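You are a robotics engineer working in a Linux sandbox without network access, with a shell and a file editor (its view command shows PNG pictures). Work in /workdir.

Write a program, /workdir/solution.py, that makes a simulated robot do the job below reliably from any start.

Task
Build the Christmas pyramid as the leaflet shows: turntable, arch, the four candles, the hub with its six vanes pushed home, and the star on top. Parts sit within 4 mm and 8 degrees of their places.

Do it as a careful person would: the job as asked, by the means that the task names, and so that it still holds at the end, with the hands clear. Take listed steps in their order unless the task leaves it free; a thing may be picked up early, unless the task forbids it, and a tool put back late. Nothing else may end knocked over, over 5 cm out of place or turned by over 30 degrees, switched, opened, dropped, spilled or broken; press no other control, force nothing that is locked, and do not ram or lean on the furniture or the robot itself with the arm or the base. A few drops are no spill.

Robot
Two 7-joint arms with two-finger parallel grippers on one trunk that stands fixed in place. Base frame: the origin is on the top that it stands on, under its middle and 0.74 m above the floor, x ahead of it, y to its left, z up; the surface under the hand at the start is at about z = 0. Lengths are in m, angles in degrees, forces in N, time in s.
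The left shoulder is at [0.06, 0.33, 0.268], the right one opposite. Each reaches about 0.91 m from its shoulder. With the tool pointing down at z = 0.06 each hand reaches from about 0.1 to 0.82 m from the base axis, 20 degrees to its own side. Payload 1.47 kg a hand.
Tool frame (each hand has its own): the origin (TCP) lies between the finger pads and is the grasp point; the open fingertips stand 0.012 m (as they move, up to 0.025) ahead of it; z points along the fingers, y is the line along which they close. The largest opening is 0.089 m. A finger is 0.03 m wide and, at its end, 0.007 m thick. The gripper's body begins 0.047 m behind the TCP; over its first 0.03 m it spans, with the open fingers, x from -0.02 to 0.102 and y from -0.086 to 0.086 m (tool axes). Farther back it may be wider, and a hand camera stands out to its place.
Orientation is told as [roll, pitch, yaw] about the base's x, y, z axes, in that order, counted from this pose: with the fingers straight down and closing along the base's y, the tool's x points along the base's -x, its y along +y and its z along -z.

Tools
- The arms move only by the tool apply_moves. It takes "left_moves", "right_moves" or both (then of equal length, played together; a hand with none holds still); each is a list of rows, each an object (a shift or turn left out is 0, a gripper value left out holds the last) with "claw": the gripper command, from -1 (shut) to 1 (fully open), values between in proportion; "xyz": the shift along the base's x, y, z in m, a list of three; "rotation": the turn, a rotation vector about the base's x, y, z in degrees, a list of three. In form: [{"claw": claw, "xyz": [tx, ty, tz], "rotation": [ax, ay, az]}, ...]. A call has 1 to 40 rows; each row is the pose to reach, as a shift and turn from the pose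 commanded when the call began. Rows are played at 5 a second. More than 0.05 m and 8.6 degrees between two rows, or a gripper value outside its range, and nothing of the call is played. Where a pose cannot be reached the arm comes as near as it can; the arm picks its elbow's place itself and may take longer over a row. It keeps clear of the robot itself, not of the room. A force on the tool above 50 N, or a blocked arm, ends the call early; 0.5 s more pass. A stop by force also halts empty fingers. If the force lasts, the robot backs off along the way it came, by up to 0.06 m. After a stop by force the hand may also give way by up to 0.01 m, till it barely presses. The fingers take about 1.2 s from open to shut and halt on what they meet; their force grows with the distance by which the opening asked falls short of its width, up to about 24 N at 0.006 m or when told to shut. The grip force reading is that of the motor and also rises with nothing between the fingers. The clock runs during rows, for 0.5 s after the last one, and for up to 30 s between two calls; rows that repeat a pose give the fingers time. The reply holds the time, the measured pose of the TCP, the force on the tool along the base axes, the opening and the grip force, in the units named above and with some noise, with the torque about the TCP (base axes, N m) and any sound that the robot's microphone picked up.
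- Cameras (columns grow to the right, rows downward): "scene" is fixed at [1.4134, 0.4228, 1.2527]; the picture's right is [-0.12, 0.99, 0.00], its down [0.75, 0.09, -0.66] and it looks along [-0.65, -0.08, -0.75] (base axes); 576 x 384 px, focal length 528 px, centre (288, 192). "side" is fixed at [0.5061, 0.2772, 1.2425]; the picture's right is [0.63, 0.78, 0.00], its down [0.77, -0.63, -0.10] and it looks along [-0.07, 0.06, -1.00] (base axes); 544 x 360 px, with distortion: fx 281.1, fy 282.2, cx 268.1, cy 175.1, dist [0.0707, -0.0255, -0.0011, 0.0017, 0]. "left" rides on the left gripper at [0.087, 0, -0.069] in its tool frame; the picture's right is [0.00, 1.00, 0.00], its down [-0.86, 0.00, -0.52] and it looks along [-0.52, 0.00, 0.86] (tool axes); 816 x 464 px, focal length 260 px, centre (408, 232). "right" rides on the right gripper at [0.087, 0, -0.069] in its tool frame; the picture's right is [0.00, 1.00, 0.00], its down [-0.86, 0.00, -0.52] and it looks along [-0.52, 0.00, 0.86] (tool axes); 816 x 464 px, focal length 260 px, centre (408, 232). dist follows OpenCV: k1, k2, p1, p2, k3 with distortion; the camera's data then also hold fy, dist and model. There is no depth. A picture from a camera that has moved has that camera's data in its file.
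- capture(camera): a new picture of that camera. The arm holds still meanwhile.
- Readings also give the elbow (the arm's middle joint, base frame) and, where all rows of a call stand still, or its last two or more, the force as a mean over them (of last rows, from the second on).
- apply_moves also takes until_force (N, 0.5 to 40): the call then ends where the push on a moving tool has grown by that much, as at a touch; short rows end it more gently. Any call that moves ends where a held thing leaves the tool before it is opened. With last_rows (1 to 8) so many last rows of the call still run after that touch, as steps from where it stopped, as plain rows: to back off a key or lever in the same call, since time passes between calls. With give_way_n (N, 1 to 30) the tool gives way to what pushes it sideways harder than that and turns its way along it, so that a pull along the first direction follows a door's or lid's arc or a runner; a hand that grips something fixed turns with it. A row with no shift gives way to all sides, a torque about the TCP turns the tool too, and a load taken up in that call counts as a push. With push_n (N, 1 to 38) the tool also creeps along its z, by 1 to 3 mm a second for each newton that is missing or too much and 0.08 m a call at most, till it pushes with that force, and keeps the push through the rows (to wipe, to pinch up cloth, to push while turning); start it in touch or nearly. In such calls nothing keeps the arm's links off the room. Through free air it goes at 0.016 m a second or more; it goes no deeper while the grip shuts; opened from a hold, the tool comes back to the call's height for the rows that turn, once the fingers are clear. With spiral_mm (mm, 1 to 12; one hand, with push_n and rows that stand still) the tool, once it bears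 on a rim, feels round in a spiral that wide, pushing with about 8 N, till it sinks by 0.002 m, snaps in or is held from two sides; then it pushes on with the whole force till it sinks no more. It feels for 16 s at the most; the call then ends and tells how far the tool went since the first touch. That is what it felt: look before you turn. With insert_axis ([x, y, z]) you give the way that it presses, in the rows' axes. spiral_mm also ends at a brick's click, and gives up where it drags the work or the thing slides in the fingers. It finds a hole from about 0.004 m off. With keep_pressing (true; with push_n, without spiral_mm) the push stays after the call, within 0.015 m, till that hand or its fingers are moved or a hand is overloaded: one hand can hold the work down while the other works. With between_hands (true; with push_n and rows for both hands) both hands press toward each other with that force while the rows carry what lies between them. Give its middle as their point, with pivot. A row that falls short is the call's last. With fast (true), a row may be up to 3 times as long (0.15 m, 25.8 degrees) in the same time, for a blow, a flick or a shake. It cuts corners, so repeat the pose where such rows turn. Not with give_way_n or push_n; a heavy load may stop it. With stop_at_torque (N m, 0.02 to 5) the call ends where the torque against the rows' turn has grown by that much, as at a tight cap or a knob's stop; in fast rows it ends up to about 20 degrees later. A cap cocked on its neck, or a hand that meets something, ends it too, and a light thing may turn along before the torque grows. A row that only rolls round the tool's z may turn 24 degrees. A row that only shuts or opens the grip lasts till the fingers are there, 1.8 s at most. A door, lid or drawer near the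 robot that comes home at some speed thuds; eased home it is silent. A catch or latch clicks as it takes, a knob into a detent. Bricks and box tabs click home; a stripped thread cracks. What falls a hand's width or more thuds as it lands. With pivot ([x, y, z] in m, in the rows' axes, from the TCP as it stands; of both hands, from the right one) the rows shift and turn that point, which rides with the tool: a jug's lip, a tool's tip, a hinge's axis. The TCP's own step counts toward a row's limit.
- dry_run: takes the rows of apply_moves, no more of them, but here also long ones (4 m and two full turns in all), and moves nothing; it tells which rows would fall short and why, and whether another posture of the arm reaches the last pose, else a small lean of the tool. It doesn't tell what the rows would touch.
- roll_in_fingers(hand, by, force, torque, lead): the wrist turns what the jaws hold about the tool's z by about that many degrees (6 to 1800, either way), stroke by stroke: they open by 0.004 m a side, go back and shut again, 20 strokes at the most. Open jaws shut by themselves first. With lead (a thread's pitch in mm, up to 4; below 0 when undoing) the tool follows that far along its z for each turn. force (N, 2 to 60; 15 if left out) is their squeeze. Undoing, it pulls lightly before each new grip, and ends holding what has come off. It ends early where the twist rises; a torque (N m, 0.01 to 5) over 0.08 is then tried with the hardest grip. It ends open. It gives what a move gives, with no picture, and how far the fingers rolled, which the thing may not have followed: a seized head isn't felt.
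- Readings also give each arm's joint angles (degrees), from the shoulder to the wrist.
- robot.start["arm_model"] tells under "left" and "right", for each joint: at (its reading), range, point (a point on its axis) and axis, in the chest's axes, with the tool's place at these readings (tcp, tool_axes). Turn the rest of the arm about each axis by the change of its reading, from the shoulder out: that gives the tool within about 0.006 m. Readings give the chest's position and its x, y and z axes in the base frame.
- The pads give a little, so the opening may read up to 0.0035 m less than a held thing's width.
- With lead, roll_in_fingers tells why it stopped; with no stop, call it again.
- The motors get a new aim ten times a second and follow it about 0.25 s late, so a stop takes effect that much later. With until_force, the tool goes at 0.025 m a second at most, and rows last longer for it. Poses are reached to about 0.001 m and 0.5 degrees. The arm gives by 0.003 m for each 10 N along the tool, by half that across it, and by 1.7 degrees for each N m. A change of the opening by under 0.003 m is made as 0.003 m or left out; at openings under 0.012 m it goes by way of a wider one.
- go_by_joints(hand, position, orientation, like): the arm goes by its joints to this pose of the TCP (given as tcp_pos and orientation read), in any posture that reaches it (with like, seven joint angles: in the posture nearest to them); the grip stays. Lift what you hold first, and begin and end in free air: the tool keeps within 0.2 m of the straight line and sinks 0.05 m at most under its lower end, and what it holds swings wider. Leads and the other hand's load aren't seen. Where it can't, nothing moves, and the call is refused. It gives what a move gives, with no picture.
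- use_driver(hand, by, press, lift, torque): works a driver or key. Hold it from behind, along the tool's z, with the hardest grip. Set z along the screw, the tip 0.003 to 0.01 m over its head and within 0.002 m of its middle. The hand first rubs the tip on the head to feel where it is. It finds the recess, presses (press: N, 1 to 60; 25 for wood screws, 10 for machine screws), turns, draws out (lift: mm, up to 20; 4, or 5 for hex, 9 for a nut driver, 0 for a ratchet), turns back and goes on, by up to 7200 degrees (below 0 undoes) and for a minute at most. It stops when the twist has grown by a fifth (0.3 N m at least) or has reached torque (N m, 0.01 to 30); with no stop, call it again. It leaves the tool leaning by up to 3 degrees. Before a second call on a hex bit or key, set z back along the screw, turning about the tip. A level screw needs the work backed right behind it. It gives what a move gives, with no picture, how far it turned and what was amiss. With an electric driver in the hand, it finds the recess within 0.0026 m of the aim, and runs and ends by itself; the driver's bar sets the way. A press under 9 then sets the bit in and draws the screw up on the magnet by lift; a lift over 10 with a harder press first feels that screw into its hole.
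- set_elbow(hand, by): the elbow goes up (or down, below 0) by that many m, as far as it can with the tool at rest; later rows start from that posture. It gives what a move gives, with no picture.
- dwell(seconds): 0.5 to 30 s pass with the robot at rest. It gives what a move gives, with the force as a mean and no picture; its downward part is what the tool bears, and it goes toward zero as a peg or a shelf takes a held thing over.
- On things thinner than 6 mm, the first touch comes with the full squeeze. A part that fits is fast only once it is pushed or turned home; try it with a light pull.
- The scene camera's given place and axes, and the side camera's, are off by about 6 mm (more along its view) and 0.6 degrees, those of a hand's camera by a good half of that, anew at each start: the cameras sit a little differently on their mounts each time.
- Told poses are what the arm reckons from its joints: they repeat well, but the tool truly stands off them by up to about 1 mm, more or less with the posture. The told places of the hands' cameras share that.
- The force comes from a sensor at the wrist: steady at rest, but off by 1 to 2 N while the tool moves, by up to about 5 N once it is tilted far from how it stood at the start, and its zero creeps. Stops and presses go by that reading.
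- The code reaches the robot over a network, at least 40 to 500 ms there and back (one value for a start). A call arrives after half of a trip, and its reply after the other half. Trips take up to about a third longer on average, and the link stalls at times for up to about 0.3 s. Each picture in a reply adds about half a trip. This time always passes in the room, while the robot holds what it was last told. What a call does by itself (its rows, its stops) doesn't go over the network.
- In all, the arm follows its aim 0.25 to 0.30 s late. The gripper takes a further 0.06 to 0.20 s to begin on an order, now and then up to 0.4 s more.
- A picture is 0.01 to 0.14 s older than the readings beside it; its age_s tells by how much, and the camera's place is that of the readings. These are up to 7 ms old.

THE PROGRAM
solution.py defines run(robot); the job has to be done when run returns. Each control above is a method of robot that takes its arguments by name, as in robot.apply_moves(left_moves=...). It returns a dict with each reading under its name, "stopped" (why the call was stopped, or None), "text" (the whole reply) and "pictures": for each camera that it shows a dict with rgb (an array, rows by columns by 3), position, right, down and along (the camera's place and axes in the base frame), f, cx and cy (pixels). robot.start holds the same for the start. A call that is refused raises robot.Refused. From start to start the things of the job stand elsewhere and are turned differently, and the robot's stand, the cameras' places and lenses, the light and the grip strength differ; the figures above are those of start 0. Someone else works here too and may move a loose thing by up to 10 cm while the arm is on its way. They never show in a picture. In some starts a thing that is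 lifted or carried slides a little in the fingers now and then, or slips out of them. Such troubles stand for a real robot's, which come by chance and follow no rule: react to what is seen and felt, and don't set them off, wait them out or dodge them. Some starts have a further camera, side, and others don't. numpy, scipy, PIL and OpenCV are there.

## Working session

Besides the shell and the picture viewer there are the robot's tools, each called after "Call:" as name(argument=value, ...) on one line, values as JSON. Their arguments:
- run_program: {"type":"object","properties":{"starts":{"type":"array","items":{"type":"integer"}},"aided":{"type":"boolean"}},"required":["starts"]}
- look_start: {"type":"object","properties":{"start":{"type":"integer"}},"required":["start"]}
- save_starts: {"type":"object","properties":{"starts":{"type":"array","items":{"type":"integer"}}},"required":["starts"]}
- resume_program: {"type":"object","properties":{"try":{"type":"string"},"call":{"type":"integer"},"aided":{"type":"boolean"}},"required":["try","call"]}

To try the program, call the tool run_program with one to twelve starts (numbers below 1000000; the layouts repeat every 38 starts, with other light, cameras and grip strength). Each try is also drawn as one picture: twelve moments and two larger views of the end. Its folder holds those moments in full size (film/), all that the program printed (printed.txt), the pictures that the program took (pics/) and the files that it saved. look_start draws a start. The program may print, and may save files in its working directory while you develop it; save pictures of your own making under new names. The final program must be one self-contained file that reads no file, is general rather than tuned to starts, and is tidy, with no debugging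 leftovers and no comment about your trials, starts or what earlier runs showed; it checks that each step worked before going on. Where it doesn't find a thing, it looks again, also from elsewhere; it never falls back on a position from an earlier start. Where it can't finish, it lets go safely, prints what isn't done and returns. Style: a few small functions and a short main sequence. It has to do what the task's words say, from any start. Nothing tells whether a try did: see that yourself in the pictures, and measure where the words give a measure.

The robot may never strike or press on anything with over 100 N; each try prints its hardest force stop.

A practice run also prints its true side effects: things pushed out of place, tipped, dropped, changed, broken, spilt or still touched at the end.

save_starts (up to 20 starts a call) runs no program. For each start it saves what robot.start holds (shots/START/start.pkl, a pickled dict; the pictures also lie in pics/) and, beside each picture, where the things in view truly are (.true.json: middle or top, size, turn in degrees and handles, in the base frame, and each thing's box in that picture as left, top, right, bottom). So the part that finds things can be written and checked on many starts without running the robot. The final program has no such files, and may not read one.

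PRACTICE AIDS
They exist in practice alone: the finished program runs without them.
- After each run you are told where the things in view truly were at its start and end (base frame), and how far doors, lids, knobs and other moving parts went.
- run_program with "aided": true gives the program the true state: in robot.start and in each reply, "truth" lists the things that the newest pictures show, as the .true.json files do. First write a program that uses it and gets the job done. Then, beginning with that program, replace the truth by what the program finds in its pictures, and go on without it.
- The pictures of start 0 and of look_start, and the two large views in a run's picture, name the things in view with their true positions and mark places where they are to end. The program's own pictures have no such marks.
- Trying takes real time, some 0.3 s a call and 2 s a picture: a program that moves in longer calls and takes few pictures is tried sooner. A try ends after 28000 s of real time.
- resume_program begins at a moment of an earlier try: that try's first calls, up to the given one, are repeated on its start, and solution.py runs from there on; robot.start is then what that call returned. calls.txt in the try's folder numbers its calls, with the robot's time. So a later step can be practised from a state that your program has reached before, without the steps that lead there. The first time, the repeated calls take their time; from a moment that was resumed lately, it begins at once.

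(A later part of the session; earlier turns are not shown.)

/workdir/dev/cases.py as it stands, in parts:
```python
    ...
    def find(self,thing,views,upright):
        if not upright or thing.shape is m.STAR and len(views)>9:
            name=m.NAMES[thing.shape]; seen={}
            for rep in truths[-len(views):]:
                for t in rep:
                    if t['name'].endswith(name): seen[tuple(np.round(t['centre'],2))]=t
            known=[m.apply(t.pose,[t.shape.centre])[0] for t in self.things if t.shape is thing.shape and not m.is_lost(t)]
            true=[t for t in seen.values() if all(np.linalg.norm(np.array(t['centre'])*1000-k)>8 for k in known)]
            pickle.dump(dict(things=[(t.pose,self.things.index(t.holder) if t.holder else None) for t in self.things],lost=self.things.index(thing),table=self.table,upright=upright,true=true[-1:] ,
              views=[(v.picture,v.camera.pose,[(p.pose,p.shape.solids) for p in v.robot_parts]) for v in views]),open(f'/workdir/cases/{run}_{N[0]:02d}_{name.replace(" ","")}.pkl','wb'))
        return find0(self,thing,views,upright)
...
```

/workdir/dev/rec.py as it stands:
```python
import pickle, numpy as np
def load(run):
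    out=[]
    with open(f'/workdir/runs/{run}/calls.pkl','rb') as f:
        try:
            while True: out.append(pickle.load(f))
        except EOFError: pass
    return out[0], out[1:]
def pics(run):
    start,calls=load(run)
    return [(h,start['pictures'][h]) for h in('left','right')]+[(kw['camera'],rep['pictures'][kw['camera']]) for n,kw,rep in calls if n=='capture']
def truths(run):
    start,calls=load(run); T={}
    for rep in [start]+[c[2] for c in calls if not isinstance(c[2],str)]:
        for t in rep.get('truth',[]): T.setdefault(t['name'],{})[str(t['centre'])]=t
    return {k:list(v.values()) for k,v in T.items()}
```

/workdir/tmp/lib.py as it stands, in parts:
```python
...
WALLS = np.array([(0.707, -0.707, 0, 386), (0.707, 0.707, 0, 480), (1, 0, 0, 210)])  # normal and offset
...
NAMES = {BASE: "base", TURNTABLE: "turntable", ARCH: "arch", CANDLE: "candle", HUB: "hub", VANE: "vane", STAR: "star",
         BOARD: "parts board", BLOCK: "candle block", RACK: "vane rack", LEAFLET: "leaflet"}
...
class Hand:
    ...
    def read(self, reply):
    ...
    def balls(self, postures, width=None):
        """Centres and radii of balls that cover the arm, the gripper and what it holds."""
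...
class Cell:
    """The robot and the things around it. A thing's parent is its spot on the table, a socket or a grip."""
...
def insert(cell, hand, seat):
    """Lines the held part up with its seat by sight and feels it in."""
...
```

View /workdir/tmp/a.png

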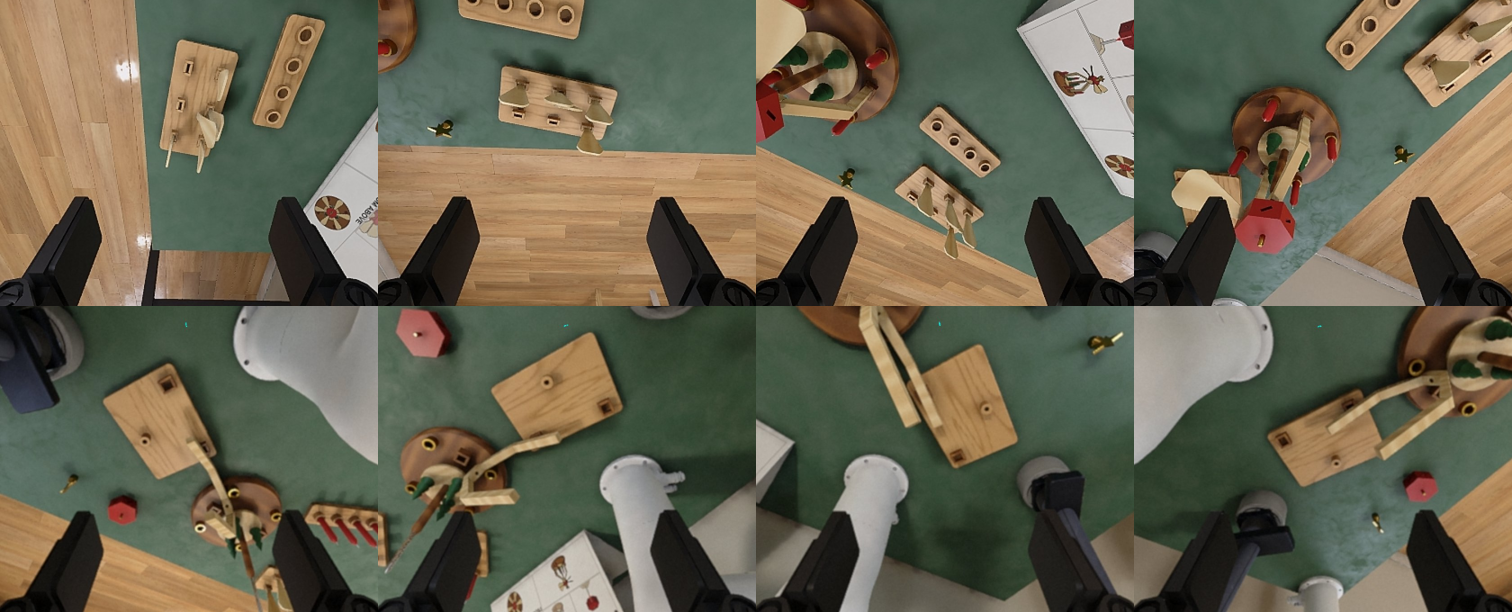

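```bash
cd /workdir; sleep 420; cat tmp/c1.txt tmp/c2.txt; ls cases | grep 036 | tr '\n' ' '; pgrep -f cases.py
```

```text
Traceback (most recent call last):
  File "/workdir/dev/cases.py", line 38, in <module>
    with contextlib.redirect_stdout(open('/tmp/replay/log%s.txt'%run,'w')): m.plain_run(Loose(run))
                                                                            ~~~~~~~~~~~^^^^^^^^^^^^
  File "/workdir/runs/036_start1000/solution.py", line 1516, in run
    persevere(cell)
    ~~~~~~~~~^^^^^^
  File "/workdir/runs/036_start1000/solution.py", line 1490, in persevere
    return build(cell)
  File "/workdir/runs/036_start1000/solution.py", line 1471, in build
    install(cell, part, seats, cell.hands)
    ~~~~~~~^^^^^^^^^^^^^^^^^^^^^^^^^^^^^^^
  File "/workdir/runs/036_start1000/solution.py", line 1368, in install
    place = carry(hand, places)
  File "/workdir/runs/036_start1000/solution.py", line 1587, in carry
    if sum(p.shape is part.shape for p in dropped) < DROP.get(name, 0) and part not in dropped:
                                                     ^^^^^^^^
AttributeError: 'str' object has no attribute 'get'
Traceback (most recent call last):
  File "/workdir/dev/cases.py", line 38, in <module>
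    with contextlib.redirect_stdout(open('/tmp/replay/log%s.txt'%run,'w')): m.plain_run(Loose(run))
                                                                            ~~~~~~~~~~~^^^^^^^^^^^^
  File "/workdir/runs/036_start1006/solution.py", line 1516, in run
    persevere(cell)
    ~~~~~~~~~^^^^^^
  File "/workdir/runs/036_start1006/solution.py", line 1490, in persevere
    return build(cell)
  File "/workdir/runs/036_start1006/solution.py", line 1471, in build
    install(cell, part, seats, cell.hands)
    ~~~~~~~^^^^^^^^^^^^^^^^^^^^^^^^^^^^^^^
  File "/workdir/runs/036_start1006/solution.py", line 1368, in install
    place = carry(hand, places)
  File "/workdir/runs/036_start1006/solution.py", line 1587, in carry
    if sum(p.shape is part.shape for p in dropped) < DROP.get(name, 0) and part not in dropped:
                                                     ^^^^^^^^
AttributeError: 'str' object has no attribute 'get'
```

```bash
cd /workdir; export OMP_NUM_THREADS=1; python - <<'E'
s=open('dev/cases.py').read()
s=s.replace("true=true[-1:] ,","true=true[-1:],gains={i:next((h.gains for h in self.hands if h.mount is v.mount),1) for i,v in enumerate(views)} if hasattr(self.left,'gains') else {},")
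s=s.replace("    try:\n","""    if getattr(m,'DROP',0)=='mixed':
        if int(load(run)[0]['left_joint angles'][0]*10)%2: m.DROP,m.ONLY={'vane':4},tuple(m.NAMES.values())
        else: m.DROP,m.ONLY=dict(turntable=1,arch=1,candle=2,hub=1,star=1),('turntable','arch','candle','hub','star')
    try:
""")
open('dev/cases.py','w').write(s)
E
(python dev/cases.py 036_start1002 036_start1000 036_start1001 036_start1004 > tmp/c1.txt 2>&1 &) ; (python dev/cases.py 036_start1003 036_start1009 036_start1006 036_start1008 036_start1010 > tmp/c2.txt 2>&1 &); grep -n -B6 -A3 "leant" runs/036_start1008/log.txt | cut -c1-260; grep -A2 "^find\|DROP\|^Trying" runs/036_start1000/log.txt | grep -v "^   \[\|^--\|^   see" | tail -42 | cut -c1-140
```

```text
52-   [38 228s/1.8] capture left
53-   [39 230s/1.3] go_by_j left t=93.8 [102.8  74.4 362.7] [-0.6, -0.4, 72.0] F [0.0, -0.3, -0.2] w 88.3 [ 86 -42  -3 130  -3  92 -24] 
54-   [40 232s/2.3] go_by_j left t=95.6 [110.9  19.6 390.7] [-0.1, -0.2, 121.1] F [-0.1, -0.1, -0.2] w 88.3 [ 78 -30   2 118   1  92  21] 
55-   [41 234s/1.7] go_by_j left t=97.5 [185.5 158.6 319.2] [0.0, -0.1, 159.4] F [-0.2, -0.1, 0.0] w 88.3 [106 -64 -26 141 -24 100  69] 
56-   [42 236s/1.6] capture left
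57-   [43 239s/2.8] go_by_j left t=100.7 [149.9 235.8 389.9] [0.0, 0.1, -110.3] F [0.0, -0.5, 0.1] w 88.3 [ 98 -70 -14 132 -15 116 156] 
58:   [44 242s/2.5] go_by_j left t=102.8 [150.7 234.9 337.6] [-0.7, 0.9, -110.7] F [0.1, -0.2, 0.0] w 88.3 [102 -76 -17 142 -18 114 160] the left upper arm leant on something, up to 25 N | | stopped (left hand): the arm was blocked; the commanded pose is now t
59-   [45 245s/1.8] go_by_j left t=104.7 [ 47.3 205.1 440.2] [9.8, -5.5, -164.4] F [0.1, 0.0, 0.3] w 88.3 [125 -69  -5 127  -9 111 134] 
60-   [46 247s/1.8] go_by_j left t=106.5 [ 86.9  16.5 390.2] [0.0, 0.0, -104.7] F [-0.1, 0.1, 0.3] w 88.3 [ 80 -30   3 118   2  92 158] 
61-   [47 251s/3.9] go_by_j left t=109.9 [317.4 511.  390.9] [0.0, 0.0, -24.9] F [0.1, -0.2, 0.0] w 88.3 [-35 -30   0 118   0  92 120] 
find base [400.66 238.11  -0.38] -135.0 1839 9
find leaflet [368.49 653.44   0.46] 61.3 1500 9
find vane rack [663.91 318.11  -0.04] 70.9 847 9
find candle block [578.8  465.15  -0.16] -122.2 653 9
find parts board [190.22  59.25  -0.06] 53.8 823 9
find turntable [251.7   67.4   12.17] 132.0 728 9
find hub [464.31  52.87   0.08] -92.1 418 9
find star [127.54 157.36  -0.03] -44.4 80 9
===== turntable
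choose turntable right 18 pitch 0 grip 0 pad [ 0. 10.] 48
DROP vane [476.02 546.56 180.2 ]
Trying again, as the vane slipped out of the fingers.
find vane [485.71 554.14   1.48] 154.8 150 4
DROP vane [599.72 545.41 223.87]
Trying again, as the vane slipped out of the fingers.
find vane [599.99 562.88   4.19] 78.2 151 4
Trying again, as the vane could not be taken from where it was.
find vane [578.93 699.61   1.5 ] 1.4 112 4
DROP vane [706.91 367.64  51.2 ]
Trying again, as the vane slipped out of the fingers.
find vane [708.4  367.52  13.76] -110.0 37 4
DROP vane [755.   494.84 575.98]
Trying again, as the vane slipped out of the fingers.
find vane [658.24 490.28   3.59] 159.9 62 4
Trying again, as the vane did not come between the fingers.
find vane [668.23 485.11   1.5 ] 158.3 101 4
Trying again, as the vane slipped out of the fingers.
find vane [585.36 841.54   3.65] -30.6 37 4
Trying again, as the vane did not come between the fingers.
find vane [  582.43   839.09 -9999.  ] 0.0 0 4
find vane [585.15 851.05   3.9 ] -35.9 11 8
Trying again, as the vane could not be taken from where it was.
find vane [782.33 506.58   1.5 ] -83.1 57 4
Trying again, as the vane did not come between the fingers.
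find vane [  580.49   842.32 -9999.  ] 0.0 0 4
find vane [583.37 846.05   3.79] -51.3 40 8
Trying again, as the vane did not come between the fingers.
find vane [  584.31   846.44 -9999.  ] 0.0 0 4
find vane [572.91 840.12   3.84] -45.4 52 8
Trying again, as the vane did not come between the fingers.
find vane [579.26 842.21   3.69] -63.0 5 4
===== star
```

```bash
cd /workdir; export OMP_NUM_THREADS=1; cat src/[1-6]*.py > tmp/lib.py; cat > tmp/t1.py <<'E'
import sys,pickle; sys.path.insert(0,'/workdir/tmp'); sys.path.insert(0,'/workdir/dev')
from lib import *
from rec import load
np.set_printoptions(precision=1, suppress=True, linewidth=200)
st,calls=load('036_start1008')
class R: start=st
cell=Cell(R); h=cell.left
ok=[c for c in calls if not isinstance(c[2],str)]
print(ok[43][1]); print(ok[43][2]['text'][-700:])
print([ (t['name'],np.round(t['centre'],3),t.get('turn')) for t in st['truth'] if 'leaflet' in t['name']])
for q in (ok[43][2]['left_joint angles'], ok[43][1]['like']):
    c,r=h.balls(np.array(q)); 
    for p,rr in list(zip(c[0],r))[:11]: print(p,rr,'wall',(p@WALLS[:,:3].T+WALLS[:,3]-rr))
E
python tmp/t1.py; grep "^find" runs/036_start1008/log.txt | head -3
```

```text
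{'hand': 'left', 'position': [np.float64(0.15012209205395574), np.float64(0.23541786282437646), np.float64(0.31999999999999995)], 'orientation': [np.float64(0.0), np.float64(1.2722218725854067e-14), np.float64(-110.4013032156795)], 'like': [np.float64(107.78749684280905), np.float64(-81.79818039275634), np.float64(-18.692191076299153), np.float64(145.5533626574879), np.float64(-20.38901606970438), np.float64(114.37447463222189), np.float64(165.91774535384945)]}
0.01]
left_width: 0.0883
left_gripper_force: 0.1
left_joint angles: [102.5, -76.5, -17.3, 142.0, -17.9, 113.9, 160.5]
left_elbow: [0.134, 0.593, 0.3851]
right_tcp_pos: [0.3695, -0.385, 0.3906]
right_orientation: [0.1, 0.1, 140.8]
right_force: [0.1, -0.5, -0.2]
right_wrist_torque: [0.08, 0.01, 0.01]
right_width: 0.0888
right_gripper_force: 0.1
right_joint angles: [-9.8, -30.0, -0.1, 118.0, -0.2, 92.0, 29.3]
right_elbow: [-0.0399, -0.313, 0.548]
the left upper arm leant on something, up to 25 N
chest position: [0.0001, 0.0, 0.2682]
chest axes: [[1.0, 0.0, 0.0], [0.0, 1.0, 0.0], [0.0, 0.0, 1.0]]
stops so far: 1
stopped (left hand): the arm was blocked; the commanded pose is now the measured one
[('leaflet', array([0.4, 0.6, 0.1]), None)]
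[104.1 320.2 268.2] 58.0 wall [175.2 722.  256.1]
[ -3.3 344.1 268.2] 58.0 wall [ 82.4 662.9 148.7]
[ 25.4 427.3 289.2] 55.0 wall [ 46.9 745.1 180.4]
[ 93.9 481.9 305.6] 54.0 wall [ 57.7 833.  249.9]
[109.7 553.1 323.1] 50.0 wall [ 22.5 898.6 269.7]
[129.8 594.2 386.3] 54.0 wall [  3.7 937.8 285.8]
[201.1 583.8 365.5] 50.0 wall [ 65.4 984.9 361.1]
[216.9 553.2 414.7] 48.0 wall [100.2 976.5 378.9]
[227.9 525.2 464.5] 50.0 wall [125.9 962.4 387.9]
[162.4 526.8 491.2] 48.0 wall [ 80.4 919.3 324.4]
[156.8 476.8 514. ] 46.0 wall [113.8 881.9 320.8]
[103.  316.2 268.2] 58.0 wall [177.2 718.4 255. ]
[ -1.7 349.9 268.2] 58.0 wall [ 79.4 668.1 150.3]
[ 35.  431.6 281. ] 55.0 wall [ 50.6 754.9 190. ]
[108.6 480.8 291. ] 54.0 wall [ 68.9 842.7 264.6]
[131.3 551.4 301.7] 50.0 wall [ 38.9 912.7 291.3]
[158.  595.6 360.3] 54.0 wall [ 22.6 958.7 314. ]
[227.  577.2 337.4] 50.0 wall [ 88.4 998.6 387. ]
[241.2 546.3 386.8] 48.0 wall [122.3 988.8 403.2]
[251.1 518.3 437. ] 50.0 wall [147.1 974.  411.1]
[187.2 527.5 465.9] 48.0 wall [ 97.3 937.3 349.2]
[177.1 479.  490.1] 46.0 wall [126.5 897.8 341.1]
find base [400.98 236.56   0.2 ] -135.0 1677 9
find leaflet [411.01 627.55   0.31] 57.4 1693 9
find vane rack [702.55 337.52   0.02] 45.5 840 9
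```

View /workdir/runs/036_start1008/film.png

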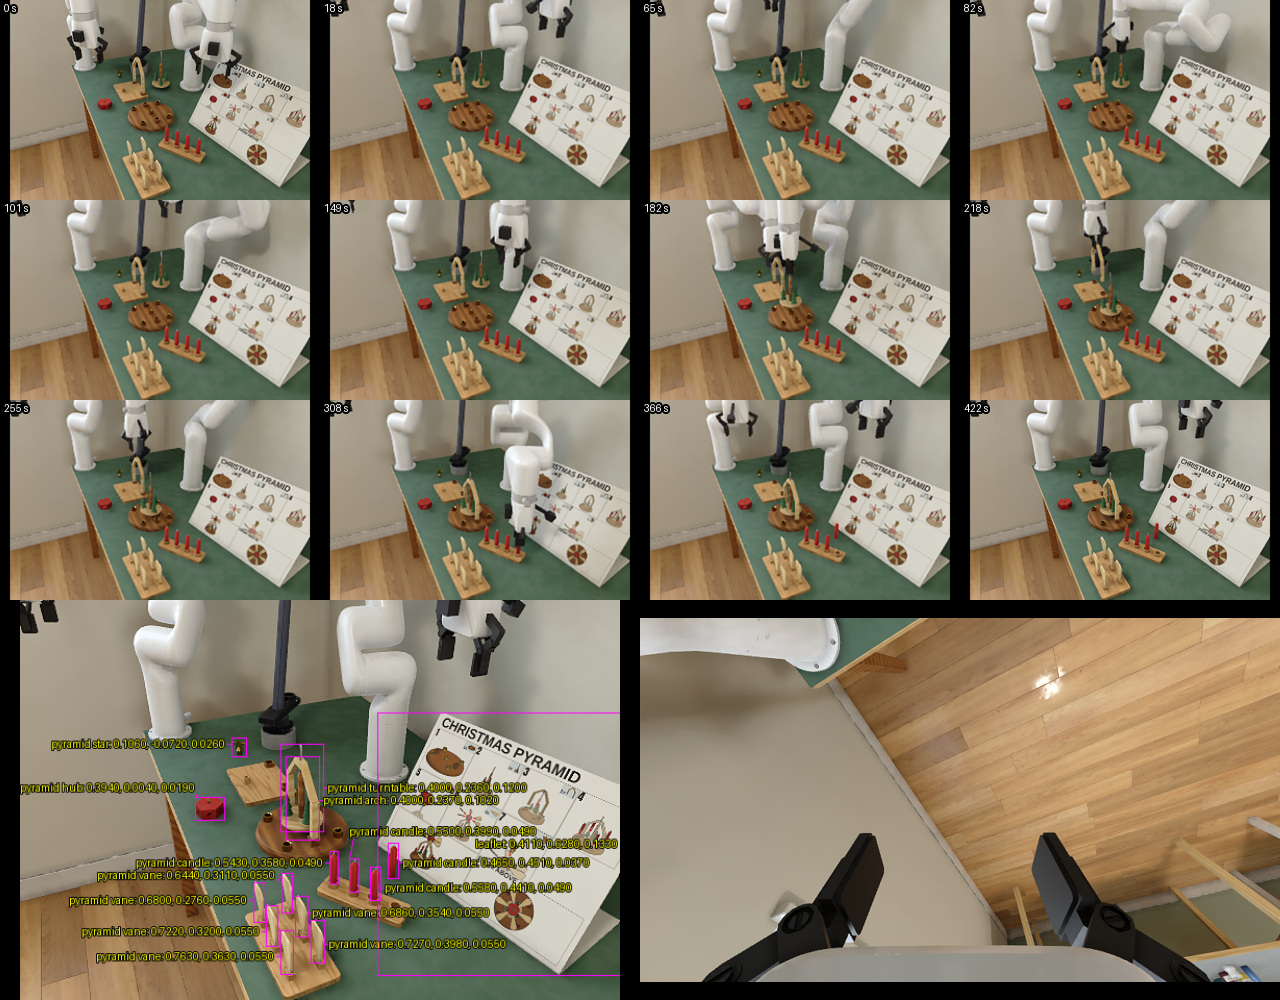

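```bash
cd /workdir; export OMP_NUM_THREADS=1; cat >> tmp/t1.py <<'E'
print('----')
for k in (41,42,43,44):
    if 'like' in ok[k][1]: print(k+1,np.round(ok[k][1]['like']),ok[k][2]['left_joint angles'],ok[k][2]['left_elbow'])
for a,b in ((40,42),(42,43)):
  for q in np.linspace(ok[a][2]['left_joint angles'],ok[b][1]['like'],9):
    c,r=h.balls(np.array(q)); g=c[0]@WALLS[0,:3]+WALLS[0,3]-r; print(q,g.argmin(),g.min().round(1))
E
python tmp/t1.py | sed -n '/----/,$p'; ls cases | grep 036 | tr '\n' ' '
```

```text
----
43 [110. -73. -16. 131. -17. 119. 166.] [97.6, -69.6, -13.9, 132.0, -14.6, 116.4, 155.7] [0.1061, 0.5831, 0.418]
44 [108. -82. -19. 146. -20. 114. 166.] [102.5, -76.5, -17.3, 142.0, -17.9, 113.9, 160.5] [0.134, 0.593, 0.3851]
45 [133. -70.  -7. 127. -12. 113. 140.] [124.8, -69.4, -5.4, 126.9, -9.3, 111.4, 134.3] [0.21, 0.5369, 0.4201]
[105.7 -64.5 -26.4 140.9 -23.9 100.1  68.6] 5 38.4
[106.2 -65.5 -25.1 139.7 -23.1 102.5  80.7] 5 38.0
[106.7 -66.5 -23.8 138.5 -22.3 104.9  92.8] 5 37.5
[107.1 -67.5 -22.4 137.3 -21.5 107.3 105. ] 5 37.2
[107.6 -68.5 -21.1 136.1 -20.6 109.7 117.1] 5 36.9
[108.1 -69.5 -19.8 134.9 -19.8 112.1 129.2] 5 36.6
[108.6 -70.5 -18.5 133.8 -19.  114.5 141.3] 5 36.4
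[109.  -71.5 -17.2 132.6 -18.2 117.  153.4] 5 36.3
[109.5 -72.5 -15.8 131.4 -17.4 119.4 165.5] 5 36.2
[ 97.6 -69.6 -13.9 132.  -14.6 116.4 155.7] 5 -8.5
[ 98.9 -71.1 -14.5 133.7 -15.3 116.1 157. ] 5 -5.7
[100.1 -72.6 -15.1 135.4 -16.  115.9 158.3] 5 -2.6
[101.4 -74.2 -15.7 137.1 -16.8 115.6 159.5] 5 0.9
[102.7 -75.7 -16.3 138.8 -17.5 115.4 160.8] 5 4.6
[104.  -77.2 -16.9 140.5 -18.2 115.1 162.1] 5 8.7
[105.2 -78.7 -17.5 142.2 -18.9 114.9 163.4] 5 13.1
[106.5 -80.3 -18.1 143.9 -19.7 114.6 164.6] 5 17.7
[107.8 -81.8 -18.7 145.6 -20.4 114.4 165.9] 5 22.6
```

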